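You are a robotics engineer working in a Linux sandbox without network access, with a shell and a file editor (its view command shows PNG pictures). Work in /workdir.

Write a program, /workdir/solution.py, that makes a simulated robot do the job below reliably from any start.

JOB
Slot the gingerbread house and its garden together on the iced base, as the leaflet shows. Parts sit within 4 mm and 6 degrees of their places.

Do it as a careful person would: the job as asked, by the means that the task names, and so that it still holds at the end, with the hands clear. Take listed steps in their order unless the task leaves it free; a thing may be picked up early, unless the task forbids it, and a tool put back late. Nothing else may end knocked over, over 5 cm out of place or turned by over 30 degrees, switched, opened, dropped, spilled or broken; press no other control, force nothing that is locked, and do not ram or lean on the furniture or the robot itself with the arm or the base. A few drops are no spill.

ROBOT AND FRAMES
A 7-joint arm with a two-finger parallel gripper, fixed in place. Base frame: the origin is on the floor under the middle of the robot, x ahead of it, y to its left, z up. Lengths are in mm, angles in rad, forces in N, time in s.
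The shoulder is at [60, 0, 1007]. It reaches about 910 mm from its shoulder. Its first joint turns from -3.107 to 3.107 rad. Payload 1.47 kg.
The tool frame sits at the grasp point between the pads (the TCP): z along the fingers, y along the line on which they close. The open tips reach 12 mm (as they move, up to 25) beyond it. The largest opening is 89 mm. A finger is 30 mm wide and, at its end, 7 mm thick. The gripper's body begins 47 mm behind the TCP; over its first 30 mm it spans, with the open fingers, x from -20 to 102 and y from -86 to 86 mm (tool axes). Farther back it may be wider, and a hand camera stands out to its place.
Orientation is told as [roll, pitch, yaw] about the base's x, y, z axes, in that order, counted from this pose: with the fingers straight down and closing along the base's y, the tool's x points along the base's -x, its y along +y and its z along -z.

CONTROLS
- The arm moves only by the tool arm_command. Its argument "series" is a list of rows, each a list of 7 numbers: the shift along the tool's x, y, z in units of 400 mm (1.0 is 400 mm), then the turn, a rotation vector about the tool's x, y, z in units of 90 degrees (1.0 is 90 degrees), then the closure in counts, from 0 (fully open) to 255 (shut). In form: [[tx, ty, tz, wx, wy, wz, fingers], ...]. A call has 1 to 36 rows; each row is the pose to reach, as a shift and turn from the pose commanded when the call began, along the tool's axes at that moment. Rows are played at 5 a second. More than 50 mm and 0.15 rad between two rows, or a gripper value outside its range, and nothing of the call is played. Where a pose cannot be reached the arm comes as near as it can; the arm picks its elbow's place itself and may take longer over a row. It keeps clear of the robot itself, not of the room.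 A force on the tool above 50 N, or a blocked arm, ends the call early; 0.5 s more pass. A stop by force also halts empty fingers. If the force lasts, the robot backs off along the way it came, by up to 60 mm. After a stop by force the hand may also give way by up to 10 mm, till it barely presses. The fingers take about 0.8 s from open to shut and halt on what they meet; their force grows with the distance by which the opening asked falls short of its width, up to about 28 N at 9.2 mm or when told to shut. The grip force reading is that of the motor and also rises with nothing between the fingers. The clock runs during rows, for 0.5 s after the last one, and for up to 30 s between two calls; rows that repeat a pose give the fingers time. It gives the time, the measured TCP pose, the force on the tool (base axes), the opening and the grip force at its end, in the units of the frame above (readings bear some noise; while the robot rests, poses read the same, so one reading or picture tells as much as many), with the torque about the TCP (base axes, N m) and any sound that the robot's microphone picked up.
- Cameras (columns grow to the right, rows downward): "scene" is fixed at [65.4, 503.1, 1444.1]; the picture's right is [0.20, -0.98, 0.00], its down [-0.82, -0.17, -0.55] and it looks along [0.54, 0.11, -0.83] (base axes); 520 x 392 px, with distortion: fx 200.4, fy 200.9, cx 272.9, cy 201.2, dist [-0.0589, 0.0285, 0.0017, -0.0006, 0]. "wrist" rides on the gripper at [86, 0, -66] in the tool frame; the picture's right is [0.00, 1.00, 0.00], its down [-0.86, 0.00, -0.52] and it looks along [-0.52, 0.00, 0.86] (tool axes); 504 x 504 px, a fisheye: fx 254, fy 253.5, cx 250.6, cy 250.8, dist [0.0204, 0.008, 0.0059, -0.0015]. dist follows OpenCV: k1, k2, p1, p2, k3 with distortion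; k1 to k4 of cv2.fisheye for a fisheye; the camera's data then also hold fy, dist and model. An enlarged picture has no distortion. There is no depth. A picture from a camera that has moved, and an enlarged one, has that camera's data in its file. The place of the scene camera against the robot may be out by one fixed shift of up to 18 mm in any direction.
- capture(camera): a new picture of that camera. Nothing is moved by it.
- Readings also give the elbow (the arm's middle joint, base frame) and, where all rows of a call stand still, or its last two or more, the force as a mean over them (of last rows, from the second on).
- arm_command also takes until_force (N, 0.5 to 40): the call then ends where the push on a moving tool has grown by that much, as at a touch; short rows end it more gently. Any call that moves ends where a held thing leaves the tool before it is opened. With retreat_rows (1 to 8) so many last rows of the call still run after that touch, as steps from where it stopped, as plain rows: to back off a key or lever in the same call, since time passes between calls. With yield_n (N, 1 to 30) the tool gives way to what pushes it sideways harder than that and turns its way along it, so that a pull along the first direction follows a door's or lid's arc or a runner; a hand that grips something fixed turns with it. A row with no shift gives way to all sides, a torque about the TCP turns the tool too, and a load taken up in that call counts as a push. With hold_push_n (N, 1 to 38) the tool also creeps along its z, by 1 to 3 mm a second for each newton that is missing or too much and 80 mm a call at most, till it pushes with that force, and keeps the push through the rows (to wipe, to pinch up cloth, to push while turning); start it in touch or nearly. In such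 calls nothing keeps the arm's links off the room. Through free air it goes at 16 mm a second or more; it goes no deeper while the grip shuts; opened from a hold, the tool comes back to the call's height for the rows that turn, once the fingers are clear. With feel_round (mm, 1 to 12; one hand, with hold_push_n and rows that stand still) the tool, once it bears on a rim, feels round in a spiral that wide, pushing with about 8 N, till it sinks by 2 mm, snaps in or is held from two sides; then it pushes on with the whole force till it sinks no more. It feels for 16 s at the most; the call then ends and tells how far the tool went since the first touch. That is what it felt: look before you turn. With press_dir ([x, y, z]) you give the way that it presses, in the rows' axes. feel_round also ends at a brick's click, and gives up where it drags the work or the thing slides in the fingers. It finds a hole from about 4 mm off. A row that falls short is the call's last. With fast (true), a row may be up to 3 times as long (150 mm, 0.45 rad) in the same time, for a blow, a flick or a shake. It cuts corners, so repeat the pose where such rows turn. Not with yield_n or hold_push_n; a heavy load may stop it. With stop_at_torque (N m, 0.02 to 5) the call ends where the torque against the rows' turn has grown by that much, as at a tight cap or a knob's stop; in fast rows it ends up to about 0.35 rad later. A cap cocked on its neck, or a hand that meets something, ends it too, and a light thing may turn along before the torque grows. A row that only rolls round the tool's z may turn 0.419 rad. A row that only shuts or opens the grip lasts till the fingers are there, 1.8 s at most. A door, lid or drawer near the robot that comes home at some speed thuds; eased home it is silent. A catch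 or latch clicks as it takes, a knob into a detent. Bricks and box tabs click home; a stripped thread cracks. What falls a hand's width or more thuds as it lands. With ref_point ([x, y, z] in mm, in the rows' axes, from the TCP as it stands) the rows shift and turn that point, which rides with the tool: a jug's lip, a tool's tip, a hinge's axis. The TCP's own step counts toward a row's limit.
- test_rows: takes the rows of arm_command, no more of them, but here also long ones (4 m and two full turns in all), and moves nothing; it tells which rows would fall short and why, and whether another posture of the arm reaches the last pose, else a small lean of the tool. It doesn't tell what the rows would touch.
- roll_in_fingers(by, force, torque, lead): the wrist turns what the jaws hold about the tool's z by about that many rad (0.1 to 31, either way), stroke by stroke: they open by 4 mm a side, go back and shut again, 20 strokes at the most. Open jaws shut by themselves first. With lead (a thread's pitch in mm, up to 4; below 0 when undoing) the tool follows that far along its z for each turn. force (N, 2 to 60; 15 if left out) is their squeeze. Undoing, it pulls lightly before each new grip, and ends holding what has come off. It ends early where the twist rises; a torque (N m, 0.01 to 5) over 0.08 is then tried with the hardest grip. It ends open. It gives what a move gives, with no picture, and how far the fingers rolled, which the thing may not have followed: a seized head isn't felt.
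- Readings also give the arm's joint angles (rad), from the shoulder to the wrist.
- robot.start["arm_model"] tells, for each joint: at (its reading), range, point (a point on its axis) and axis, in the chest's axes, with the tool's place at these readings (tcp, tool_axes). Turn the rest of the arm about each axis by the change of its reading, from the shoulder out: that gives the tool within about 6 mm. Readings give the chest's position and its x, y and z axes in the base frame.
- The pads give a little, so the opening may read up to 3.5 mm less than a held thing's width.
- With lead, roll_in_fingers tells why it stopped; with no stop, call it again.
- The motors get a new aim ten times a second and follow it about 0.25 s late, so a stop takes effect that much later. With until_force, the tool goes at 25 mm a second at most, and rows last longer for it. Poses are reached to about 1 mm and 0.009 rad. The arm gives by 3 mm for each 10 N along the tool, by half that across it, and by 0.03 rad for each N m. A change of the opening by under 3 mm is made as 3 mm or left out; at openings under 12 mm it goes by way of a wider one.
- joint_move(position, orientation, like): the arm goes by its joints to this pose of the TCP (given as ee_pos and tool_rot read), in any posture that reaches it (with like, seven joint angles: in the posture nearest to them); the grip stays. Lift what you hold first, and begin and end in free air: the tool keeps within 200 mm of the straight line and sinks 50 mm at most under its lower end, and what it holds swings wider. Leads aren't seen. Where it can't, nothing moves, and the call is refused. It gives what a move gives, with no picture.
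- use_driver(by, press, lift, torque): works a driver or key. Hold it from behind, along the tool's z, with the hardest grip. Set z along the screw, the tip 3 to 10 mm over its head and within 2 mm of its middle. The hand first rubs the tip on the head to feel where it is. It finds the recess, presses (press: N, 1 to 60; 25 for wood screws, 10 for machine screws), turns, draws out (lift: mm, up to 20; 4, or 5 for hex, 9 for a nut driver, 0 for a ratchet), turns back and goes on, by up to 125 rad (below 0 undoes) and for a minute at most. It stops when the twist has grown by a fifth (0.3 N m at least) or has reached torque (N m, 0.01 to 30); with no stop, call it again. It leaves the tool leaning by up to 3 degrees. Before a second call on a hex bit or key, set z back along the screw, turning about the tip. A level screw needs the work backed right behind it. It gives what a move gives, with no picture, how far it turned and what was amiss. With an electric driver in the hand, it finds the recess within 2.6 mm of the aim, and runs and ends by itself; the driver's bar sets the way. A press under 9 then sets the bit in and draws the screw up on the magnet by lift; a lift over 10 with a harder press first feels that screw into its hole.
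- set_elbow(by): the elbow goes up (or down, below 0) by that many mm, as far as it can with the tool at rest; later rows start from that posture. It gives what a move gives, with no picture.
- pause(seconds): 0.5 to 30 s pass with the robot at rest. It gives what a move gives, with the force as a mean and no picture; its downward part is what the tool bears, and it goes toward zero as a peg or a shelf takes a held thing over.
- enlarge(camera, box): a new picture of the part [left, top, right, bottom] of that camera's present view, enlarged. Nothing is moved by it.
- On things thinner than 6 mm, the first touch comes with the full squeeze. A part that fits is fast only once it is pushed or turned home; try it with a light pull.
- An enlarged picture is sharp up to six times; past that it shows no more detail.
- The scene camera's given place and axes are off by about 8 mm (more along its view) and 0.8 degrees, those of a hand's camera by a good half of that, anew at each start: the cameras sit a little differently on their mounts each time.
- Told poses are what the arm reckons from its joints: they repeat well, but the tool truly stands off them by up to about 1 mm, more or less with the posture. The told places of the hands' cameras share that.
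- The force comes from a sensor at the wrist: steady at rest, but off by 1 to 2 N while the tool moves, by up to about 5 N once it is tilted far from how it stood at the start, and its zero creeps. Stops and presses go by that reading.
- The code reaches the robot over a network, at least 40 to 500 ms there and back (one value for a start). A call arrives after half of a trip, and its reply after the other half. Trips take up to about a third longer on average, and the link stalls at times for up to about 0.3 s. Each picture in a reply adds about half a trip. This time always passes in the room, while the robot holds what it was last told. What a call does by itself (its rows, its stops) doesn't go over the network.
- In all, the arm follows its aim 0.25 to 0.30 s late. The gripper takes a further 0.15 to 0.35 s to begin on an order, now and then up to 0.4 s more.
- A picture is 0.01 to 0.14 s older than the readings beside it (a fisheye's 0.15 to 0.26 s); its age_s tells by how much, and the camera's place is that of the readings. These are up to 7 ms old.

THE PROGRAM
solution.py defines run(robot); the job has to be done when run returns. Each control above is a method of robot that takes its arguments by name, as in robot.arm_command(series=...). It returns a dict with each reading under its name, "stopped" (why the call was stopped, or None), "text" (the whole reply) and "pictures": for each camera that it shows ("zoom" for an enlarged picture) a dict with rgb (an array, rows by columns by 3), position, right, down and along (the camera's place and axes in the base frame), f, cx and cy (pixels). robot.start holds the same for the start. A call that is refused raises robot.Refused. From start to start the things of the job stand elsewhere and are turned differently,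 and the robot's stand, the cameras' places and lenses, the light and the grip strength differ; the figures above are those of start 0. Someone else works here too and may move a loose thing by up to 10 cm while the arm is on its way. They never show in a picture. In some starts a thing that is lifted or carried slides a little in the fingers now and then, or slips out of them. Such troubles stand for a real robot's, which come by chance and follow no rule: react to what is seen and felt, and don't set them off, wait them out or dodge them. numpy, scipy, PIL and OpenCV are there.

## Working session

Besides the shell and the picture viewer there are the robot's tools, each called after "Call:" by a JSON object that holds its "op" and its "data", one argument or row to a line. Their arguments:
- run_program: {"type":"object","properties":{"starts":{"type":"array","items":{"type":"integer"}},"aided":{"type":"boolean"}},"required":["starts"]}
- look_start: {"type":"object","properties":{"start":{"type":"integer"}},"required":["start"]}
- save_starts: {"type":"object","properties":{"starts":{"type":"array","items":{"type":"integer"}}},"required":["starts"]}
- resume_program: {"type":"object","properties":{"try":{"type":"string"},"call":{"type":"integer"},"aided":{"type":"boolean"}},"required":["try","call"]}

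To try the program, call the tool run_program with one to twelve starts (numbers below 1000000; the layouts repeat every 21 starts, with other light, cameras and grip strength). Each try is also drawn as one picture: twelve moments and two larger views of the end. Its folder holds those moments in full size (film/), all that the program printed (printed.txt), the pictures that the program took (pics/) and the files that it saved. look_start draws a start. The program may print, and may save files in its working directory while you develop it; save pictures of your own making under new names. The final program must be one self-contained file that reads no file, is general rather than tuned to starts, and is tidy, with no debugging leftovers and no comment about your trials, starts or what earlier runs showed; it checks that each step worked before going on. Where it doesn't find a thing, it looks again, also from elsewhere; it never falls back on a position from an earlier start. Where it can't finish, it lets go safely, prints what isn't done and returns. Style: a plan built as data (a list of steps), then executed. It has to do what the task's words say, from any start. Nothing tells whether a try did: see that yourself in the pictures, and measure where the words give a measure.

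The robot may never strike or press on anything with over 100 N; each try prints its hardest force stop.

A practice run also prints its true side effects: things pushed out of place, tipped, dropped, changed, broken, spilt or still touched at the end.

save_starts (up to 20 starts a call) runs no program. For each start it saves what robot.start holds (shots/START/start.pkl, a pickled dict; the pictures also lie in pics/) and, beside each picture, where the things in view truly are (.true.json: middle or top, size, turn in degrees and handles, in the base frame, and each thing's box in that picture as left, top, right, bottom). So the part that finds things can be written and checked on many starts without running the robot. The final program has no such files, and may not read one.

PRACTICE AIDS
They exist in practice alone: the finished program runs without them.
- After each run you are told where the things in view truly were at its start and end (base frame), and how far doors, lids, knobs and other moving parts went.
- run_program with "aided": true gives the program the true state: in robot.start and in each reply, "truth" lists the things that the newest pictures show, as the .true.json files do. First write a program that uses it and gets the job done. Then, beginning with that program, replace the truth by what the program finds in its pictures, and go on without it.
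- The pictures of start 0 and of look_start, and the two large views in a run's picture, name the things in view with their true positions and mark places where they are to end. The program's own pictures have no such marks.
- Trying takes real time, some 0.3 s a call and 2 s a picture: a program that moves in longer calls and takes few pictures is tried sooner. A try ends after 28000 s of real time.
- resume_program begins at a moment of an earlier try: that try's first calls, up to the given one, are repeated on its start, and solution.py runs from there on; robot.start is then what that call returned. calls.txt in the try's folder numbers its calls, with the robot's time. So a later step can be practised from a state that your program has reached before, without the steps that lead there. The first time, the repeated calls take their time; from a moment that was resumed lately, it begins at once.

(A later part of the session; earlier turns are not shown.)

```bash
cd /workdir && cat src/45_search.py src/50_arm.py src/60_plan.py
```

```text
# ---------------------------------------------------------------------------------------------
# Finding things from afar by their colours
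# ---------------------------------------------------------------------------------------------

TABLE_HEIGHT = 740.0
CELL = 4.0
MAP = np.stack(np.meshgrid(np.arange(-350, 1150, CELL), np.arange(-900, 1100, CELL), indexing="ij"), -1)


def plane(height):
    return np.concatenate([MAP, np.full(MAP.shape[:2] + (1,), height)], -1)


def marks(colour, weight, points, height=0.0, frame=np.eye(4)):
    """Points of a thing, counted from the table, that should show a colour (or not, by the weight)."""
    points = np.array(points, float)
    if points.shape[1] == 2:
        points = np.c_[points, np.zeros(len(points))]
    return [(colour, weight / len(points), point) for point in carry(shift(z=height) @ frame, points)]


def both_sides(points):
    return list(points) + [(-point[0], *point[1:]) for point in points if point[0]]


BASE_BLANKS = both_sides([(0, 40), (20, 25), (20, 55), (80, 20), (80, 70), (115, 15), (65, -30), (65, -60),
                          (20, -80), (0, 97), (120, -68)]) + [(112, 70)]
BASE_MARKS = (marks(INK, 1.6, both_sides([(45, y) for y in (-8, 20, 40, 60, 88)] + [(0, 0), (25, 0), (0, 80), (25, 80)]
                                         + [(x, -94) for x in (52, 78, 104)] + [(102, -35), (92, -35), (102, -45)]
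                                         + [(0, -32 - 21 * k) for k in range(4)]) + [(-112, 70)], BOARD)
              + marks(INK, -1.6, BASE_BLANKS, BOARD) + marks(WHITE, 0.3, BASE_BLANKS, BOARD))
RACK_BLANKS = both_sides(list(product((20, 66, 110), (-30, -90, -150, -210))) + [(60, -240), (115, -240)])
RACK_MARKS = (marks(INK, 1.6, both_sides(list(product((20, 66, 112), (0, -60)))
                                         + [(34, -120), (100, -120), (45, -180), (87, -180), (0, -235)]), BOARD)
              + marks(INK, -1.6, RACK_BLANKS, BOARD) + marks(WHITE, 0.3, RACK_BLANKS, BOARD))
FULL_RACK_MARKS = (marks(BROWN, 0.3, both_sides([(x, y, 60) for x in (40, 66, 92) for y in (0, -60)]), 0)
                   + marks(BROWN, 0.15, both_sides([(x, -180, 35) for x in (45, 66, 87)]))
                   + marks(DARK_GREEN, 0.3, [(x + dx, -120, 35) for x in (-100, -34) for dx in (-10, 10)])
                   + marks(LIGHT_GREEN, 0.3, [(x + dx, -120, 35) for x in (100, 34) for dx in (-10, 10)])
                   + marks(WHITE, 0.1, both_sides([(0, -180), (60, -240), (115, -240), (120, -200)]), BOARD))
TRAY_MARKS = (marks(MINT, 0.6, both_sides([(125, y) for y in (70, 0, -80, -150, -205)] + [(0, 70), (0, 0), (60, -205)]),
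                    BOARD)
              + marks(MINT, -0.6, both_sides([(150, y) for y in (60, -70, -200)] + [(90, 98), (90, -234)]), BOARD))
FULL_TRAY_MARKS = (TRAY_MARKS + marks(MINT, -0.4, both_sides(list(product((30, 98), (-48, 0, 48)))), BOARD)
                   + marks(BROWN, 0.4, both_sides(list(product((64,), (-54, -24, 24, 54)))), BOARD + THICK))
LEAFLET_BLANKS = [(-100, 65), (-95, 35), (25, 65), (55, 45), (185, 50), (185, 20), (175, 285), (-165, 248), (190, 240),
                  (125, 235), (-105, 145), (-50, 145), (30, 20)]
LEAFLET_MARKS = (marks(INK, 1.6, [(x, 287) for x in range(-185, 100, 40)]
                       + [(-78, 232), (0, 228), (83, 232), (181, 205), (-152, 145), (-78, 112), (7, 145), (88, 145),
                          (173, 150), (-155, 55), (-30, 68), (-35, 55), (108, 62), (132, 62)], frame=LEANING)
                 + marks(INK, -1.6, LEAFLET_BLANKS, frame=LEANING) + marks(WHITE, 0.3, LEAFLET_BLANKS, frame=LEANING))


def colour_map(view, colour, height, ink_width):
    """How much each cell of a level plane shows a colour, and whether it is in view."""
    places = view.project(plane(height))
    pixels = view.sample(places)
    if colour == INK:
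        brightness = pixels.min(-1)
        paper = cv2.morphologyEx(brightness, cv2.MORPH_CLOSE, np.ones((int(ink_width / CELL),) * 2))
        like = (1 - brightness / (paper + 0.02)) * ramp(paper, 0.35, 0.55)
    else:
        like = likeness(colour, pixels)
    seen = view.shows(places) & (view.sample(places, view.cover([view.hand], 2)) == 0)
    return np.float32([like * seen, seen])


def vote(views, pattern, table, ink_width=24.0, blur=3.0, near=None):
    """The spot on the table, anywhere or near a pose, where a pattern of marks fits the views best, and how well."""
    maps, rim, best = {}, 85, (-np.inf, None)
    for colour, z in {(colour, round(point[2] / 10) * 10) for colour, _, point in pattern}:
        like, seen = sum(colour_map(view, colour, table + z, ink_width) for view in views)
        maps[colour, z] = np.pad(cv2.GaussianBlur(like / np.maximum(seen, 1), None, blur / CELL), rim)
    rows, columns = MAP.shape[:2]
    yaws, beyond = np.arange(0, 360, 3) * DEG, np.zeros((rows, columns), bool)
    if near is not None:
        yaws, beyond = bearing(near[:, 0]) + np.arange(-30, 31, 2) * DEG, np.linalg.norm(MAP - near[:2, 3], axis=2) > 160
    for yaw in yaws:
        score = -np.float32(beyond)
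        cells = np.round(carry(turn(Z, yaw), [point for _, _, point in pattern])[:, :2] / CELL).astype(int) + rim
        for (colour, weight, point), (i, j) in zip(pattern, cells):
            score += np.float32(weight) * maps[colour, round(point[2] / 10) * 10][i:i + rows, j:j + columns]
        if score.max() > best[0]:
            best = score.max(), spot(*MAP[np.unravel_index(score.argmax(), score.shape)], table, yaw)
    return best


def corners_and_curves(view, hidden, height):
    """How much each cell of a level plane shows edges that run in several directions, and whether it is in view."""
    places = view.project(plane(height))
    seen = cv2.erode(np.uint8(view.shows(places, 8) & (view.sample(places, hidden) == 0)), np.ones((3, 3)))
    slopes = np.array(np.gradient(np.log(view.sample(places) + 0.15), axis=(0, 1)))
    along, across = slopes * (seen / np.maximum(np.sqrt((slopes ** 2).sum((0, 3))) / 0.35, 1))[..., None]
    a, b, c, seen = (cv2.GaussianBlur(np.float32(image), None, 14 / CELL) for image in
                     ((along * along).sum(2), (along * across).sum(2), (across * across).sum(2), seen))
    return np.array([np.sqrt(np.maximum((a + c) / 2 - np.hypot((a - c) / 2, b), 0)), seen])


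@lru_cache(maxsize=None)
def skin_of(shape):
    """Points spread over the skin of a shape, with their normals and colours."""
    points = np.random.default_rng(0).uniform(shape.low - 1, shape.high + 1, (60000, 3))
    points = points[np.abs(shape.distance(points)) < 0.4][:160]
    nearest = np.argmin([solid.distance(points, 3) + 0.3 * (solid.colour == PLAIN) for solid in shape.solids], 0)
    colours = np.array([solid.colour for solid in shape.solids])[nearest]
    slopes = [shape.distance(points + step) - shape.distance(points - step) for step in 0.6 * np.eye(3)]
    return np.float32(points), np.float32(unit(np.stack(slopes, -1))), np.minimum(colours, WHITE)


class Sheet:
    """What a view shows round a point: a lost part's colours, where nothing known explains them, and borders."""

    CELL, HALF = 1.5, 110

    def __init__(self, view, shape, near, known):
        eye = view.pose[:3, 3]
        sight, self.distance = unit(near - eye), np.linalg.norm(near - eye)
        right = unit(np.cross(sight, view.pose[:3, 1]))
        self.frame, self.shape = pose(np.c_[right, np.cross(sight, right), sight], eye), shape
        steps = np.arange(-self.HALF, self.HALF + 1) * self.CELL
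        points = carry(self.frame, np.stack(np.meshgrid(steps, steps, self.distance, indexing="ij"), -1)[:, :, 0])
        places = view.project(points)
        depth, expected = (column.reshape(len(steps), -1) for column in view.trace(points.reshape(-1, 3), known))
        seen = view.shows(places, 6) & (view.sample(places, view.cover([view.hand], 2)) == 0)
        seen[[0, -1]] = seen[:, [0, -1]] = False
        self.depth = np.float32(minimum_filter(depth * (unit(points - eye) @ sight), 3) + 3)
        pixels = view.sample(places, cv2.GaussianBlur(view.pixels, None, 1))
        self.evidence = np.zeros((WHITE + 1,) + seen.shape, np.float32)
        for colour in set(skin_of(shape)[2]) - {WHITE}:
            like = minimum_filter(maximum_filter(likeness(colour, pixels), 5), 3)
            like -= grey_opening(np.maximum(like, ~seen), int(2 * shape.radius / self.CELL))
            explained = maximum_filter(np.isin(expected, (colour, PLAIN)), 3)
            self.evidence[colour] = np.clip(2 * like - 1, shape.gloss - 1, np.where(explained, 0.15, 1)) * seen
        slopes = np.array(np.gradient(np.log(pixels + 0.1), axis=(0, 1)))
        strength = np.sqrt((slopes ** 2).sum((0, 3))) + 1e-6
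        square = np.linalg.norm(np.tensordot(circle(1, count=16)[:8], slopes, 1), axis=3) / strength
        borders = np.float32(ramp(strength, 0.03, 0.3) * square ** 6 * seen)
        self.borders = borders - uniform_filter(borders, (1, 9, 9))

    def cells(self, points):
        """Where points in the sheet's frame are seen, and whether they are in the open."""
        cells = points[..., :2] * (self.distance / self.CELL / np.maximum(points[..., 2:], 1)) + (self.HALF + 0.5)
        i, j = np.moveaxis(cells.astype(int).clip(0, 2 * self.HALF), -1, 0)
        return i, j, points[..., 2] < self.depth[i, j]

    def speaks_for(self, points):
        i, j, clear = self.cells(carry(inverse(self.frame), points))
        return self.evidence[list(set(skin_of(self.shape)[2]) - {WHITE})].max(0)[i, j] * clear

    def agreement(self, poses):
        """How well the part, at each of the poses, shows its colours and has borders along its outline."""
        points, normals, colours = skin_of(self.shape)
        poses = np.float32(inverse(self.frame) @ poses)
        points, normals = carry_many(poses, points), normals @ poses[:, :3, :3].transpose(0, 2, 1)
        facing = -(normals @ np.float32(unit(points[:, 0]))[..., None])[..., 0]
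        sectors = np.round(np.arctan2(normals[..., 1], normals[..., 0]) * (8 / np.pi)).astype(int) % 8
        i, j, clear = self.cells(points)
        return (clear * (self.evidence[colours, i, j] * np.maximum(facing, 0)
                         + 2 * self.borders[sectors, i, j] * np.maximum(1 - 3 * np.abs(facing), 0))).mean(1)


def likely_poses(sheets, kind, near, relief):
    """The poses of a part that best explain the sheets: some at rest on level ground, and some turned any way.

    The relief holds the height of the ground in each cell of the map.
    """
    rng, shape, count = np.random.default_rng(0), kind.shape, 20000
    middle, skin = shift(*shape.centre), skin_of(shape)[0]
    cloud = rng.uniform((*near[:2] - 150, relief.min()), (*near[:2] + 150, relief.min() + 150), (10 * count, 3))
    says = np.array([sheet.speaks_for(cloud) for sheet in sheets], float)
    coloured = np.exp(2.5 * says.sum(0)) * (says.max(0) > 0) + 1e-9
    close = np.exp(-np.sum((cloud - near) ** 2, 1) / 25 ** 2)
    seeds = rng.choice(cloud, count, p=0.75 * coloured / coloured.sum() + 0.25 * close / close.sum())
    level = rng.choice([turn(Z, yaw * DEG) @ stood(shape, rest) for yaw in range(0, 360, 5) for rest in kind.rests], count)
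    askew = np.tile(np.eye(4), (count, 1, 1))
    askew[:, :3, :3] = Rotation.from_quat(rng.normal(size=(count, 4))).as_matrix()

    def ground(points):
        cells = np.round((points[..., :2] - MAP[0, 0]) / CELL).astype(int).clip(0, np.array(relief.shape) - 1)
        return relief[cells[..., 0], cells[..., 1]]

    def scores(poses):
        if len(poses) > 400:
            return np.concatenate([scores(batch) for batch in np.array_split(poses, len(poses) // 400 + 1)])
        points = carry_many(poses, skin[::4] - shape.centre)
        heights = points[..., 2] - ground(points)
        return (sum(sheet.agreement(poses @ inverse(middle)) for sheet in sheets)
                - 2 * np.mean(heights < -3, 1) - 0.15 * ramp(heights.min(1), 6, 15))

    found = []
    for poses, free, wanted in ((level, np.array([1, 1, 0, 0, 0, 1]), 4), (askew, np.ones(6), 5)):
        touching = carry_many(poses, rng.choice(skin, (count, 1)))[:, 0]
        poses[:, :3, 3] += (seeds - touching) * free[:3]
        poses = poses @ middle
        poses[:, 2, 3] += ground(poses[:, :3, 3]) * (1 - free[2])
        poses = poses[np.argsort(-scores(poses))[:200]]
        for size in np.geomspace(1, 0.1, 14):
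            steps = rng.normal(size=(len(poses), 24, 6)) * free * size * freedom(0.15 * shape.radius, 14)
            steps[:, 0] = 0
            tries = poses[:, None].repeat(24, 1)
            tries[..., :3, :3] = (Rotation.from_rotvec(steps[..., 3:].reshape(-1, 3)).as_matrix().reshape(-1, 24, 3, 3)
                                  @ tries[..., :3, :3])
            tries[..., :3, 3] += steps[..., :3]
            poses = tries[np.arange(len(poses)), scores(tries.reshape(-1, 4, 4)).reshape(-1, 24).argmax(1)]
        best = []
        for T in poses[np.argsort(-scores(poses))] @ inverse(middle):
            outline = carry(T, shape.points[::10])
            if all(shape.distance(carry(inverse(other), outline), 20).max() > 0.15 * shape.radius for other in best):
                best.append(T)
            if len(best) == wanted:
                break
        found += best
    return found


def grey_gains(pixels):
    """The gains that make the bright, pale ones among these pixels grey."""
    pixels = pixels.reshape(-1, 3).astype(float)
    pale = pixels[(pixels.max(1) < 250) & (np.ptp(pixels, axis=1) < 0.3 * pixels.max(1))]
    if len(pale) < 20:
        return np.ones(3)
    bright = pale[pale.sum(1) >= np.percentile(pale.sum(1), 70)]
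    colour = np.median(bright / bright.mean(1, keepdims=True), axis=0)
    return colour.mean() / colour


# ---------------------------------------------------------------------------------------------
# The arm
# ---------------------------------------------------------------------------------------------

FINGERS_DOWN = pose(np.diag([-1.0, 1.0, -1.0]))


class Trouble(Exception):
    """A step didn't go as planned."""


class Kinematics:
    """Forward and inverse kinematics, for many postures at once."""

    def __init__(self, start):
        model = start["arm_model"]
        chest = pose(np.array(start["chest axes"]).T, start["chest position"])
        self.zero = np.array(model["at"])
        self.low, self.high = np.array(model["range"]).T + [[0.15], [-0.15]]
        self.low[0], self.high[0] = -2.3, 2.3
        self.points = carry(chest, model["point"])
        self.axes = unit(np.array(model["axis"]) @ chest[:3, :3].T)
        self.tool = pose(Rotation.from_matrix(chest[:3, :3] @ np.array(model["tool_axes"]).T).as_matrix(),
                         carry(chest, model["tcp"]))

    def forward(self, joints):
        turns = Rotation.from_rotvec((self.axes * (joints - self.zero)[..., None]).reshape(-1, 3))
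        turns = turns.as_matrix().reshape(-1, 7, 3, 3)
        R, t = np.tile(np.eye(3), (len(joints), 1, 1)), np.zeros((len(joints), 3))
< truncated lines 256-326 >
...:])])
    sizes = np.maximum(np.linalg.norm(moves[:, :3], axis=1) / step, np.linalg.norm(moves[:, 3:], axis=1) / swing)
    ends = np.cumsum(sizes + 1e-9)
    steps = []
    for along in np.linspace(0, ends[-1], int(np.ceil(ends[-1])) + 1)[1:]:
        k = min(np.searchsorted(ends, along), len(ends) - 1)
        steps.append(poses[k] @ twist(moves[k] * (1 - (ends[k] - along) / (sizes[k] + 1e-9))))
    return steps


class Arm:
    """Commands the robot and keeps its latest readings.

    Rows count from the pose last commanded, about which the readings scatter. That pose, the aim,
    is reckoned from the rows sent and from the mean of the readings since the last long move. The
    hand camera's pictures tell the tool's pose a little differently, and all poses go by them.
    """

    def __init__(self, robot):
        self.robot, self.kinematics, self.tool = robot, Kinematics(robot.start), Frame(np.eye(4))
        self.offset = np.eye(4)
        self.take(robot.start)
        self.closure = self.counts(self.opening)

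    @property
    def pose(self):
        return self.tool.local

    def take(self, reply, aim=None):
        angles, position = reply["tool_rot"], reply["ee_pos"]
        self.reading = pose(Rotation.from_euler("xyz", angles).as_matrix(), position) @ FINGERS_DOWN
        self.tool.local = self.reading @ self.offset
        self.wrench = np.array([reply["ft_force"], 1000 * np.array(reply["ft_torque"])])
        self.joints, self.opening = np.array(reply["joint angles"]), reply["gripper_width"]
        self.stopped, self.holds = reply.get("stopped"), reply["grip_force"] > 1 and self.opening > 3
        if aim is None or self.stopped or apart(aim, self.aim)[0] > 20 or apart(aim, self.pose)[0] > 2:
            self.aim, self.readings = self.pose, 1
        else:
            self.readings = min(self.readings + 1, 4)
            self.aim = aim @ twist(between(aim, self.pose) / self.readings)

    def sighted(self, T):
        """Takes up the tool's pose as a picture tells it."""
        offset = inverse(self.reading) @ T
        self.aim, self.offset, self.tool.local = self.aim @ inverse(self.offset) @ offset, offset, T

    @staticmethod
    def counts(opening):
        return int(np.interp(opening, [0, 22.4, 30, 47.3, 88.8], [255, 190, 170, 120, 0]))

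    def send(self, poses, **options):
        """One call with a row for each pose. Tells whether nothing stopped it."""
        scale = np.r_[[400] * 3, [np.pi / 2] * 3]
        rows = [(between(self.aim, T) / scale).tolist() + [self.closure] for T in poses]
        self.take(self.robot.arm_command(series=rows, **options), poses[-1])
        return not self.stopped

    def follow(self, poses, step=36.0, swing=0.12, **options):
        """Goes through the poses and comes to rest. Tells whether it got to the last one."""
        poses = list(poses)
        while poses:
            poses = steps_through([self.aim] + poses, step, swing)
            far = [apart(self.aim, T)[1] > 2.6 or apart(self.aim, T)[0] > 395 for T in poses[:34]] + [True]
            rows, poses = poses[:far.index(True)], poses[far.index(True):]
            if not self.send(rows + rows[-1:] * (0 if poses else 2), **options):
                return False
            if apart(self.pose, rows[-1])[0] > 8:
                return False
        return True

    def settle(self, T, away):
        """Goes to a pose close by. The arm ignores tiny steps, so it comes to it from a little way off."""
        aside = shift(*(2.5 * away)) @ T @ turn(T[:3, :3].T @ away, 1.25 * DEG)
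        return self.send(steps_through([self.aim, aside], 8, 0.05) + [aside, T, T, T])

    def fingers(self, opening):
        self.closure = self.counts(opening)
        aim, readings = self.aim, self.readings
        if self.send([aim]):
            self.aim, self.readings = aim, readings

    def raise_elbow(self):
        try:
            self.take(self.robot.set_elbow(by=300))
        except self.robot.Refused:
            pass

    def jump(self, T, joints):
        """Goes to the pose by the joints. Tells whether it got there."""
        angles = Rotation.from_matrix((T @ FINGERS_DOWN)[:3, :3]).as_euler("xyz")
        try:
            self.take(self.robot.joint_move(position=T[:3, 3].tolist(), orientation=angles.tolist(),
                                            like=joints.tolist()))
        except self.robot.Refused:
            return False
        return apart(self.pose, T)[0] < 5

    def sweep(self, start, goal, windings):
        """Poses round the robot from the start to the goal, with whole turns added to the tool's yaw."""
        centre = self.kinematics.points[1] * (1, 1, 0)
        ends = []
        for T in (start, goal):
            x, y, z = T[:3, 3] - centre
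            yaw, lean = yaw_and_lean(T)
            ends.append([np.hypot(x, y), np.arctan2(y, x), z, yaw, *lean])
        ends[1][3] = ends[0][3] + wrap(ends[1][3] - ends[0][3]) + 2 * np.pi * windings
        return [spot(*(centre + (radius * np.cos(angle), radius * np.sin(angle), z))) @ turn(lean, 1) @ tool_turn(yaw)
                for radius, angle, z, yaw, *lean in np.linspace(*ends, 25)]

    def windings(self, goal, joints):
        """The whole turns to add to the tool's yaw, so that the wrist ends as in that posture."""
        tcp, axes, _, _ = self.kinematics.forward(np.linspace(self.joints, joints, 30))
        yaws = np.unwrap([yaw_and_lean(pose(R, p))[0] for R, p in zip(axes, tcp)])
        return round((yaws[-1] - yaws[0] - wrap(yaw_and_lean(goal)[0] - yaw_and_lean(self.pose)[0])) / (2 * np.pi))


# ---------------------------------------------------------------------------------------------
# The plan
# ---------------------------------------------------------------------------------------------

# A pinch: the point between the pads, the line on which they close, the width, and what it costs.
# One that skims takes a part that lies flat, with the pads' corners just over the ground.
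Pinch = namedtuple("Pinch", "point axis width cost skims", defaults=(0, False))
Step = namedtuple("Step", "kind label place entry board stock")

AS_IS = (np.eye(4),)
EITHER_WAY = (np.eye(4), turn(Z, np.pi))
ON_A_FACE = (UPRIGHT, UPRIGHT.T)
ON_AN_END = (turn(Y, np.pi / 2), turn(Y, -np.pi / 2))
FIRMLY = 8.0


def flips(group, point):
    """The turns of a symmetry group about a point."""
    return np.array([shift(*point) @ pose(R) @ shift(*-point) for R in Rotation.create_group(group).as_matrix()])


class Kind:
    """What is alike in the parts of one kind.

    rests: how it may be turned where it lies on level ground
    stances: how it may be turned where it is stood in a spare slot, to be gripped anew
    squeeze: how far past its width the fingers are told to close, for gingerbread dents
    window: by how much it may miss its place, along its x and y, and still go in
    slack, wobble: how far it can shift, and turn about its axes, where it stands in stock
    sway: by how many degrees it may be tilted when it hasn't gone in right
    kick: by how many degrees its foot is swung to its +x inside the hole, lest it tip that way
    lookalikes: the moves after which it looks much as before
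    """

    def __init__(self, shape, symmetries, pinches, rests=ON_A_FACE, stances=(), squeeze=4.6, window=(0.8, 0.5),
                 slack=2, wobble=(4, 0.05, 2), sway=4, kick=0, lookalikes=None):
        self.shape, self.symmetries, self.pinches = shape, symmetries, pinches
        self.rests, self.stances, self.squeeze, self.window, self.kick = rests, stances, squeeze, window, kick
        self.lookalikes = flips("D2", shape.centre) if lookalikes is None else lookalikes
        self.play, self.misfit = freedom((slack, slack, 0.05), wobble), freedom(2, (sway, sway, 4))


class Place(Frame):
    """Where a part is set, along z. The stance is its pose there.

    entry: how far over the place it first meets what takes it, or 0 where it is just set down
    """

    def __init__(self, T, board, entry, window=(2, 2), stance=np.eye(4)):
        self.put(T, board)
        self.entry, self.window, self.stance = entry, np.array(window), stance

    def goal(self, offset=(0, 0), level=0.0):
        return self.pose @ shift(*offset, level) @ self.stance


class Part(Body):
    """A part of the kit, with the step that puts it in its place."""

    def __init__(self, step, local, parent=None):
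        super().__init__(step.label, step.kind.shape, local, parent)
        self.kind, self.step, self.puts = step.kind, step, 0

    @property
    def middle(self):
        return carry(self.pose, self.shape.centre)

    def error(self, base):
        """How far the part's middle is from its place, and by what angle it is turned from it."""
        middle = shift(*self.shape.centre)
        return min((apart(base.pose @ self.step.place @ T @ middle, self.pose @ middle) for T in self.kind.symmetries),
                   key=lambda error: error[1])


class Hold(Frame):
    """Where a part is pinched: y across the pads, and z towards what is up at the part's goal."""

    def __init__(self, tool, part, transfer, origin):
        up = unit((transfer.place.goal() @ transfer.grip)[2, :3] * (1, 0, 1))
        tip = fingertip(transfer.width)
        pads = np.array(list(product(range(-15, 16), [transfer.width / 2], tip - np.arange(20))))
        gaps = part.shape.distance(carry(transfer.grip, pads), 20)
        super().__init__(pose(np.c_[np.cross(Y, up), Y, up], pads[gaps < gaps.min() + 1].mean(0) * (1, 0, 1)), tool)
        self.first, self.width, self.origin, self.place = self.local, transfer.width, origin, transfer.place
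        self.flat, self.measured = transfer.width < THICK + 3 and abs(transfer.grip[1, 1]) > 0.9, False
        part.local, part.parent = inverse(transfer.grip @ self.local), self

    def play(self, slid):
        """How far the part may be off in the fingers.

        The pads keep a flat one parallel. It may have been taken off centre, and later a touch may turn it.
        """
        if not self.flat:
            return freedom((1.5, 0.4, 4 if slid else 0.02), 2)
        along, deep, turned = (1.5, 4, 2) if slid else (0.1, 0.1, 1.5) if self.measured else (1.5, 0.5, 0.2)
        return freedom((along, 0.4, deep), (0.15, turned, 0.15))

    def likeliest(self):
        return self.first @ twist(between(self.first, self.local) * ((1, 0, 1, 0, 1, 0) if self.flat else 1))


def by_faces(shape, width=THICK, pitch=5):
    """Pinches across the faces of a flat part."""
    points = np.array(list(product(np.arange(-60, 61, pitch), [0], np.arange(2, 108, 3))), float)
    return [Pinch(point, Y, width) for point in points[shape.distance(points, 9) < 8]]


def by_edges(width, xs, zs, degrees=0, cost=3):
    """Pinches across the edges of a flat part, on a line that slopes down to its +x by that angle."""
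    return [Pinch(np.array([x, 0.0, z]), turn(Y, degrees * DEG)[:3, 0], width, cost, True) for x, z in product(xs, zs)]


def round_about(heights, width, angles=range(0, 180, 15), cost=0):
    """Pinches across the z axis of a round part."""
    return [Pinch(Z * z, turn(Z, angle * DEG)[:3, 0], width, cost) for z in heights for angle in angles]


TREE_TIPS = by_edges(54, [0], [12]) + by_edges(45.4, [0], [31]) + by_edges(34.8, [0], [49])
GABLE_TABS = by_edges(13, [39.1], [83.4], 40) + by_edges(13, [-39.1], [83.4], -40)

WALLS = Kind(WALL, EITHER_WAY, by_faces(WALL) + by_edges(62, (-50, -25, 0, 25, 50), [31], 90), stances=ON_AN_END)
DOORS = Kind(DOOR, EITHER_WAY, by_faces(DOOR) + by_edges(30, [0], (15, 25, 31)), stances=AS_IS, squeeze=FIRMLY)
GABLES = Kind(GABLE, EITHER_WAY, by_faces(GABLE) + GABLE_TABS)
SNOWMEN = Kind(SNOWMAN, AS_IS, round_about([38], 22.6, range(-30, 31, 15)) + round_about([16.5], 30),
               AS_IS + (turn(X, 98 * DEG),), squeeze=FIRMLY, window=(0.65, 0.65), wobble=0.3)
ROOFS = Kind(ROOF, EITHER_WAY, round_about([13], 18, [0]) + round_about([13], 18, range(15, 180, 15), 9), AS_IS,
             squeeze=2.0, window=(2, 0.8), wobble=(0.05, 0.05, 4))
CHIMNEYS = Kind(CHIMNEY, EITHER_WAY, round_about([30], 31.2, [0]) + round_about([30], 27.2, [90]),
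                AS_IS + ON_A_FACE + ON_AN_END + (turn(X, np.pi),), squeeze=3, window=(2, 2), wobble=(0.05, 0.05, 4),
                sway=0.3, lookalikes=flips("O", CHIMNEY.centre))
DARK_TREES = Kind(DARK_TREE, EITHER_WAY, by_faces(DARK_TREE) + TREE_TIPS, stances=AS_IS)
LIGHT_TREES = Kind(LIGHT_TREE, EITHER_WAY, by_faces(LIGHT_TREE) + TREE_TIPS, stances=AS_IS)
CANES = Kind(CANE, AS_IS, by_faces(CANE, 8) + by_edges(8, [0], (24, 28, 32, 35, 38)), squeeze=FIRMLY,
             window=(0.45, 0.45), slack=0.5, wobble=(1.5, 0.5, 10), kick=2.5,
             lookalikes=np.concatenate([shift(z=z) @ flips("D12", 26.5 * Z) for z in (-8.2, 0, 8.2)]))
FENCES = Kind(FENCE, EITHER_WAY, by_faces(FENCE) + by_edges(70, [0], (15, 26)) + by_edges(36.4, (-28, 0, 28), [18.2], 90),
              stances=ON_AN_END)


def in_slot(x, y, degrees=0):
    return spot(x, y, -DEPTH, degrees * DEG)


def in_stock(x, y):
    return shift(x, y, -STOCK_DEPTH)


def in_hole(x, y):
    return shift(x, y, -STOCK_DEPTH - 1) @ turn(Y, 2 * DEG)


def on_slope(side):
    return shift(35.8 * side, 40, 69.8) @ turn(Y, SLOPE * side)


# The leaflet's steps. Places are in the base's frame, the entry is how far over its place a part
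# first meets what takes it, and the stock is where the kit holds the part.
PLAN = [
    Step(WALLS, "left side wall", in_slot(-45, 40, 90), DEPTH, "rack", in_stock(66, -60)),
    Step(WALLS, "right side wall", in_slot(45, 40, 90), DEPTH, "rack", in_stock(-66, -60)),
    Step(DOORS, "door", in_slot(0, -12), DEPTH, "rack", in_stock(0, -235)),
    Step(GABLES, "back gable", in_slot(0, 80), 62, "rack", in_stock(66, 0)),
    Step(GABLES, "front gable", in_slot(0, 0), 62, "rack", in_stock(-66, 0)),
    Step(SNOWMEN, "snowman", in_slot(-112, 70), DEPTH, None, None),
    Step(ROOFS, "left roof panel", on_slope(-1), 11, "tray", shift(-64)),
    Step(ROOFS, "right roof panel", on_slope(1), 11, "tray", shift(64)),
    Step(CHIMNEYS, "chimney", shift(0, 40, 96.9), 0, "tray", shift(0, -177)),
    Step(DARK_TREES, "left dark tree half", in_slot(-102, -35), DEPTH, "rack", in_stock(-34, -120)),
    Step(DARK_TREES, "right dark tree half", in_slot(102, -35), DEPTH, "rack", in_stock(-100, -120)),
    Step(LIGHT_TREES, "left light tree half", in_slot(-102, -35, 90), 66, "rack", in_stock(34, -120)),
    Step(LIGHT_TREES, "right light tree half", in_slot(102, -35, 90), 66, "rack", in_stock(100, -120)),
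    Step(CANES, "left candy cane", in_slot(-34, -58, 180), DEPTH, "tray", in_hole(-95.7, -113)),
    Step(CANES, "right candy cane", in_slot(34, -58), DEPTH, "tray", in_hole(-35.7, -113)),
    Step(FENCES, "left fence", in_slot(-78, -94), DEPTH, "rack", in_stock(66, -180)),
    Step(FENCES, "right fence", in_slot(78, -94), DEPTH, "rack", in_stock(-66, -180)),
]

SPARE_SLOTS = [step.place for step in PLAN if step.kind is FENCES]
```

```bash
cd /workdir && sed -n 25,110p src/50_arm.py; cat src/65_grips.py
```

```text
    def forward(self, joints):
        turns = Rotation.from_rotvec((self.axes * (joints - self.zero)[..., None]).reshape(-1, 3))
        turns = turns.as_matrix().reshape(-1, 7, 3, 3)
        R, t = np.tile(np.eye(3), (len(joints), 1, 1)), np.zeros((len(joints), 3))
        points, axes = [], []
        for k in range(7):
            points.append(R @ self.points[k] + t)
            axes.append(R @ self.axes[k])
            R = R @ turns[:, k]
            t = points[-1] - R @ self.points[k]
        return R @ self.tool[:3, 3] + t, R @ self.tool[:3, :3], np.stack(points, 1), np.stack(axes, 1)

    def solve(self, poses, joints):
        """Postures for the poses, found from the given ones, and by how much each misses."""
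        for k in range(30):
            tcp, axes_of_tool, points, axes = self.forward(joints)
            turns = Rotation.from_matrix(poses[:, :3, :3] @ axes_of_tool.transpose(0, 2, 1)).as_rotvec()
            error = np.concatenate([poses[:, :3, 3] - tcp, 200 * turns], 1)
            miss = np.linalg.norm(error, axis=1)
            loose = ((joints > self.low) & (joints < self.high)) | (k % 4 == 0)
            J = np.concatenate([np.cross(axes, tcp[:, None] - points), 200 * axes], 2)
            J *= (loose * (1, 1, 0.3, 1, 1, 1, 1))[..., None]
            damped = J.transpose(0, 2, 1) @ J + (20 + 5 * miss)[:, None, None] * np.eye(6)
            step = (J @ np.linalg.solve(damped, error[..., None]))[..., 0] * (1, 1, 0.3, 1, 1, 1, 1)
            step *= np.minimum(1, 0.6 / (np.abs(step).max(1, keepdims=True) + 1e-9))
            joints = np.clip(joints + step, self.low, self.high)
        return joints, miss

    def outward(self, point):
        return unit((point - self.points[1]) * (1, 1, 0))

    def swivel(self, joints):
        """How far the elbow is swung away from its highest place."""
        shoulder, elbow, wrist = self.forward(joints[None])[2][0, 1::2]
        upright, arm = (unit(np.cross(wrist - shoulder, v)) for v in (Z, elbow - shoulder))
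        return np.arccos(np.clip(upright @ arm, -1, 1))

    def stretch(self, poses):
        """How far the wrist has to be from the shoulder, at least, for each pose."""
        wrist = carry(inverse(self.tool), self.points[5])
        shoulder = ((self.points[1] - poses[..., :3, 3])[..., None, :] @ poses[..., :3, :3])[..., 0, :]
        return np.hypot(np.linalg.norm(shoulder[..., :2], axis=-1) - np.hypot(*wrist[:2]), shoulder[..., 2] - wrist[2])

    def strain(self, poses):
        """What it costs to reach that far: infinite where out of reach."""
        stretch = self.stretch(poses)
        return np.where(stretch < 642, 4 * ramp(stretch, 610, 645) ** 2, np.inf)

    def postures(self, poses):
        """The elbow-up posture for each pose, and how awkward it is: infinite where out of reach."""
        poses = np.reshape(poses, (-1, 4, 4))
        seeds = np.tile([0, 0.3, 0, 1.6, 0, 1.2, 0], (len(poses), 3, 1))
        seeds[..., 0] = bearing(self.outward(poses[:, :3, 3]).T)[:, None]
        seeds[..., 6] = (-2.1, 0, 2.1)
        joints, miss = self.solve(poses.repeat(3, 0), seeds.reshape(-1, 7))
        awkward = (2 * ramp(np.abs(joints[:, 6]), 2.5, 2.9) + 3 * ramp(-joints[:, 5], -0.6, -0.2)
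                   + 2 * ramp(np.abs(joints[:, 4]), 1.0, 2.0) + joints[:, 2] ** 2)
        awkward = np.where(miss < 2, awkward, np.inf).reshape(-1, 3) + self.strain(poses)[:, None]
        return joints.reshape(-1, 3, 7)[np.arange(len(poses)), awkward.argmin(1)], awkward.min(1)


def tool_turn(yaw, lean=0.0, towards=0.0):
    """The tool with its camera side to the bearing yaw and its fingers leaning towards another."""
    return turn((np.sin(towards), -np.cos(towards), 0), lean) @ turn(Z, yaw + np.pi) @ FINGERS_DOWN


def yaw_and_lean(T):
    """Splits the tool's turn into a yaw and a lean that follows it, as a rotation vector."""
    lean = unit(np.cross(-Z, T[:3, 2])) * np.arccos(np.clip(-T[2, 2], -1, 1))
    return bearing((turn(lean, -1) @ T)[:3, 0]), lean


def steps_through(poses, step, swing):
    """The poses after the first, filled in and thinned out to even steps of at most that size."""
    moves = np.array([between(A, B) for A, B in zip(poses, poses[1:])])
    sizes = np.maximum(np.linalg.norm(moves[:, :3], axis=1) / step, np.linalg.norm(moves[:, 3:], axis=1) / swing)
    ends = np.cumsum(sizes + 1e-9)
    steps = []
    for along in np.linspace(0, ends[-1], int(np.ceil(ends[-1])) + 1)[1:]:
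        k = min(np.searchsorted(ends, along), len(ends) - 1)
        steps.append(poses[k] @ twist(moves[k] * (1 - (ends[k] - along) / (sizes[k] + 1e-9))))
    return steps


class Arm:
# ---------------------------------------------------------------------------------------------
# Choosing a grip
# ---------------------------------------------------------------------------------------------

# A transfer: the tool's pose on the part, the part's width there, and the place to which it is to go.
Transfer = namedtuple("Transfer", "grip width place cost")

STANDOFF = 45.0
PAD = 15.0


def gap_for(width):
    """The opening with which the fingers pass a part of that width."""
    return int(min(89, width + 10))


def grip_costs(shape, poses, pinch):
    """How poorly the pads hold a shape from each of the tool's poses: infinite where they can't."""
    cell, width = 1.5 if pinch.skims else 3, pinch.width
    pads = np.array(list(product(np.arange(cell / 2 - PAD, PAD, cell), (-0.5, 0.5), -np.arange(1.2, 38, cell))))
    points = pads * (1, width, 1) + Z * fingertip(width)
    touched = carry_many(poses, points)
    gaps = shape.distance(touched)
    touch = (gaps < 1.0) * (1 if pinch.skims else ramp(-pads[:, 2], -1, 12))
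    area = cell ** 2 * np.minimum(touch[:, pads[:, 1] < 0].sum(1), touch[:, pads[:, 1] > 0].sum(1))
    share = touch / (touch.sum(1, keepdims=True) + 1e-9)
    lever = np.abs((share * touched[..., 0]).sum(1) - shape.points[:, 0].mean())
    part = carry_many(np.linalg.inv(poses), shape.points[::8])
    unfit = (hand(gap_for(width))[1].distance(part).min(1) < 1) | (gaps.min(1) < -0.6) | (area < 4 * cell)
    return (2 * np.log(900 / np.clip(area, 1, 900)) + lever / 20 + np.abs(share @ points[:, 0]) / 15
            + 1.5 * ramp(-part[..., 0].mean(1), 0, 15) + np.where(unfit, np.inf, 0))


def approaches(shape, pinch):
    """The tool's poses, in the part's frame, that make the pinch."""
    point, axis, width = pinch[:3]
    if pinch.skims:
        frames = [pose(np.c_[np.cross(side * axis, down), side * axis, down], point + (shape.high[1] - 0.5 + more) * down)
                  for side in (1, -1) for down in (Y, -Y) for more in (0, 5)]
        leans = [shift(x) @ turn(Y, angle * DEG) @ shift(np.sign(angle) * PAD)
                 for angle in range(-65, 66, 5) if abs(angle) > 10 for x in (-2, 0, 2)]
        moves = leans + [shift(x) for x in (-10.5, -5, 0, 5, 10.5)]
    else:
        across = unit(np.cross(axis, -Z if abs(axis[2]) < 0.9 else X))
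        frames = [pose(np.c_[side * across, side * axis, np.cross(across, axis)], point) for side in (1, -1)]
        bites = [(0, 12)] if width < 10 else list(product((-10, -5, 0, 5, 10), (2, 5, 8, 12, 16, 20)))
        moves = [turn(Y, angle * DEG) @ shift(-offset, 0, bite) for angle in range(0, 360, 10) for offset, bite in bites]
    return (np.array(frames)[:, None] @ np.array(moves) @ shift(z=-fingertip(width))).reshape(-1, 4, 4)


@lru_cache(maxsize=None)
def grips_of(kind):
    """Every way to hold a part: the tool's poses in the part's frame, the widths and the costs."""
    found = []
    for pinch in kind.pinches:
        poses = approaches(kind.shape, pinch)
        costs = pinch.cost + grip_costs(kind.shape, poses, pinch)
        found.append([column[costs < np.inf] for column in (poses, np.full(len(poses), float(pinch.width)), costs)])
    return [np.concatenate(column) for column in zip(*found)]


def lean_of(poses):
    return np.arccos(np.clip(-poses[..., 2, 2], -1, 1))


def leaning(poses):
    """What it costs to lean the hand so."""
    return np.where(lean_of(poses) < 66 * DEG, (lean_of(poses) / (32 * DEG)) ** 2, np.inf)


def crowding(room):
    """What it costs to pass things with so little room."""
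    return np.where(room < 1.5, np.inf, 3 * ramp(-room, -6, -1.5) ** 2)


def stubbing(poses, width, bodies, least):
    """Infinite where a fingertip would have less than that room as it closes on that width."""
    corners = np.array(list(product((-PAD, 0, PAD), (-1, 1), (0, -10))))
    tips = carry_many(poses, np.concatenate([corners * (1, opening / 2 + 4, 1) + Z * fingertip(opening)
                                             for opening in (width, gap_for(width))]))
    middle, stubbed = tips.mean((0, 1)), np.zeros(len(poses), bool)
    for body in bodies:
        if body.shape.distance(carry(inverse(body.pose), [middle]), 200)[0] < 200:
            stubbed |= body.shape.distance(carry(inverse(body.pose), tips), 2).min(1) < least
    return np.where(stubbed, np.inf, 0)


def choose_transfer(kinematics, part, places, scenery):
    """The best grip that takes the part from where it is to one of the places, or None.

    At a part that lies loose the fingertips may all but touch the ground.
    """
    grips, widths, own_costs = grips_of(part.kind)
    others, alone = [body for body in scenery if body is not part], [Body("", part.shape, np.eye(4))]
    best = Transfer(None, None, None, np.inf)
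    for place, width in product(places, np.unique(widths)):
        fingers = hand(gap_for(width))[1]
        ends, loose = (part.pose, place.goal()), (part.parent is None, place.parent is None)
        raised = (shift(z=25) @ part.pose, place.goal(level=place.entry + 10))
        eased = [shift(z=3 * lies) @ T for T, lies in zip(ends, loose)]
        quick = [lambda g: sum(leaning(T @ g) for T in ends),
                 lambda g: sum(np.maximum(kinematics.strain(T @ g), kinematics.strain(U @ g))
                               for T, U in zip(ends, raised))]
        quick += [lambda g, T=T, lies=lies: stubbing(T @ g, width, others, 0 if lies else 1.5)
                  for T, lies in zip(ends, loose)]
        thorough = [lambda g: crowding(3 * clearance(fingers, g, alone, 2))]
        thorough += [lambda g, T=T: crowding(clearance(fingers, T @ g, others, 6)) for T in eased]
        thorough += [lambda g, T=T: kinematics.postures(T @ g)[1] - kinematics.strain(T @ g) for T in ends]
        thorough += [lambda g, T=T, back=back: crowding(2 * clearance(fingers, T @ g @ shift(z=-back), others, 3))
                     for T in ends for back in (STANDOFF / 2, STANDOFF)]
        costs = own_costs.copy()

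        def sift(rest, checks):
            for check in checks:
                if len(rest):
                    costs[rest] += check(grips[rest])
                    rest = rest[costs[rest] < best.cost]
            return rest[np.argsort(costs[rest])]

        hopeful = sift(np.flatnonzero((widths == width) & (costs < best.cost)), quick)[:1500]
        for batch in np.array_split(hopeful, len(hopeful) // 25 + 1):
            for k in sift(batch[costs[batch] < best.cost], thorough)[:1]:
                best = Transfer(grips[k], width, place, costs[k])
    return best if best.cost < np.inf else None


class Planner:
    """Chooses where a part goes next: to its place or, where no grip suits both ends, somewhere on the way."""

    DETOUR = 5.0

    def __init__(self, scene):
        self.scene, self.base, self.kinematics = scene, scene.base, scene.mover.kinematics

    def best(self, part, places):
        others = [body for body in self.scene.bodies if body is not part]
        return choose_transfer(self.kinematics, part, places, others)

    def is_free(self, part, place):
        others = [other for other in self.scene.parts if other is not part and other in self.scene.bodies]
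        return clearance(part.shape, place.goal(), others, 4)[0] > 3

    def own_places(self, part, turns):
        step = part.step
        return [Place(self.base.pose @ step.place @ T, self.base, step.entry, part.kind.window) for T in turns]

    def spare_places(self, part):
        """Where the part can stand to be gripped anew: in a spare slot, or turned round in its own hole."""
        if part.kind in (SNOWMEN, CANES):
            places = self.own_places(part, [turn(Z, angle * DEG) for angle in range(30, 360, 30)])
        else:
            places = [Place(self.base.pose @ slot @ T, self.base, DEPTH, (4, 0.5), stood(part.shape, stance))
                      for slot, T, stance in product(SPARE_SLOTS, EITHER_WAY, part.kind.stances)]
        return [place for place in places if self.is_free(part, place)]

    def onward(self, part):
        """The best transfer to the part's place or to a spare one."""
        direct = self.best(part, self.own_places(part, part.kind.symmetries))
        if part.parent is None and not (direct and direct.cost < self.DETOUR):
            spare = self.best(part, self.spare_places(part))
            if spare and not (direct and direct.cost < spare.cost + self.DETOUR):
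                return spare
        return direct

    def clearings(self, part):
        """Points on the boards with room for the part, the roomiest first."""
        others = [body for body in self.scene.bodies if body is not part and isinstance(body, Part)]
        points = np.concatenate([carry(board.pose, [
            (x, y, 0) for x, y in product(*np.linspace(board.shape.low + 40, board.shape.high - 40, 9).T[:2])])
            for board in self.scene.boards.values()])
        room = np.min([body.shape.distance(carry(inverse(body.pose), points + 5 * Z), 20)
                       + ramp(np.linalg.norm(points - body.middle, axis=1) - body.shape.radius, 0, 100) * 100
                       for body in others], 0)
        score = room - 0.1 * np.linalg.norm(points - part.middle, axis=1) - 0.3 * np.abs(
            np.linalg.norm(points[:, :2] - self.kinematics.points[1, :2], axis=1) - 480)
        chosen = []
        for point in points[np.argsort(-score)]:
            if all(np.linalg.norm(point - other) > 70 for other in chosen):
                chosen.append(point)
        return chosen[:6]

    def aside(self, part):
        """A transfer that lays the part down somewhere clear, so that it can go on from there."""
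        fallback = None
        for point, rest in product(self.clearings(part), part.kind.rests):
            inward = bearing(-self.kinematics.outward(point))
            top = rest[:3, 0 if part.kind is WALLS else 2]
            for angle in (0, 30, -30, 60, -60, 90, -90, 180):
                place = Place(spot(*point, inward - bearing(top) + angle * DEG), None, 0, stance=stood(part.shape, rest))
                transfer = self.is_free(part, place) and self.best(part, [place])
                if transfer and self.would_go_on(part, place):
                    return transfer
                fallback = fallback or transfer
        return fallback

    def would_go_on(self, part, place):
        before = part.local, part.parent
        part.put(place.goal())
        transfer = self.onward(part)
        part.local, part.parent = before
        return transfer is not None

    def next_transfer(self, part):
        transfer = self.onward(part) or self.aside(part)
        if not transfer:
            raise Trouble(f"no grip suits the {part.name}")
        return transfer
```

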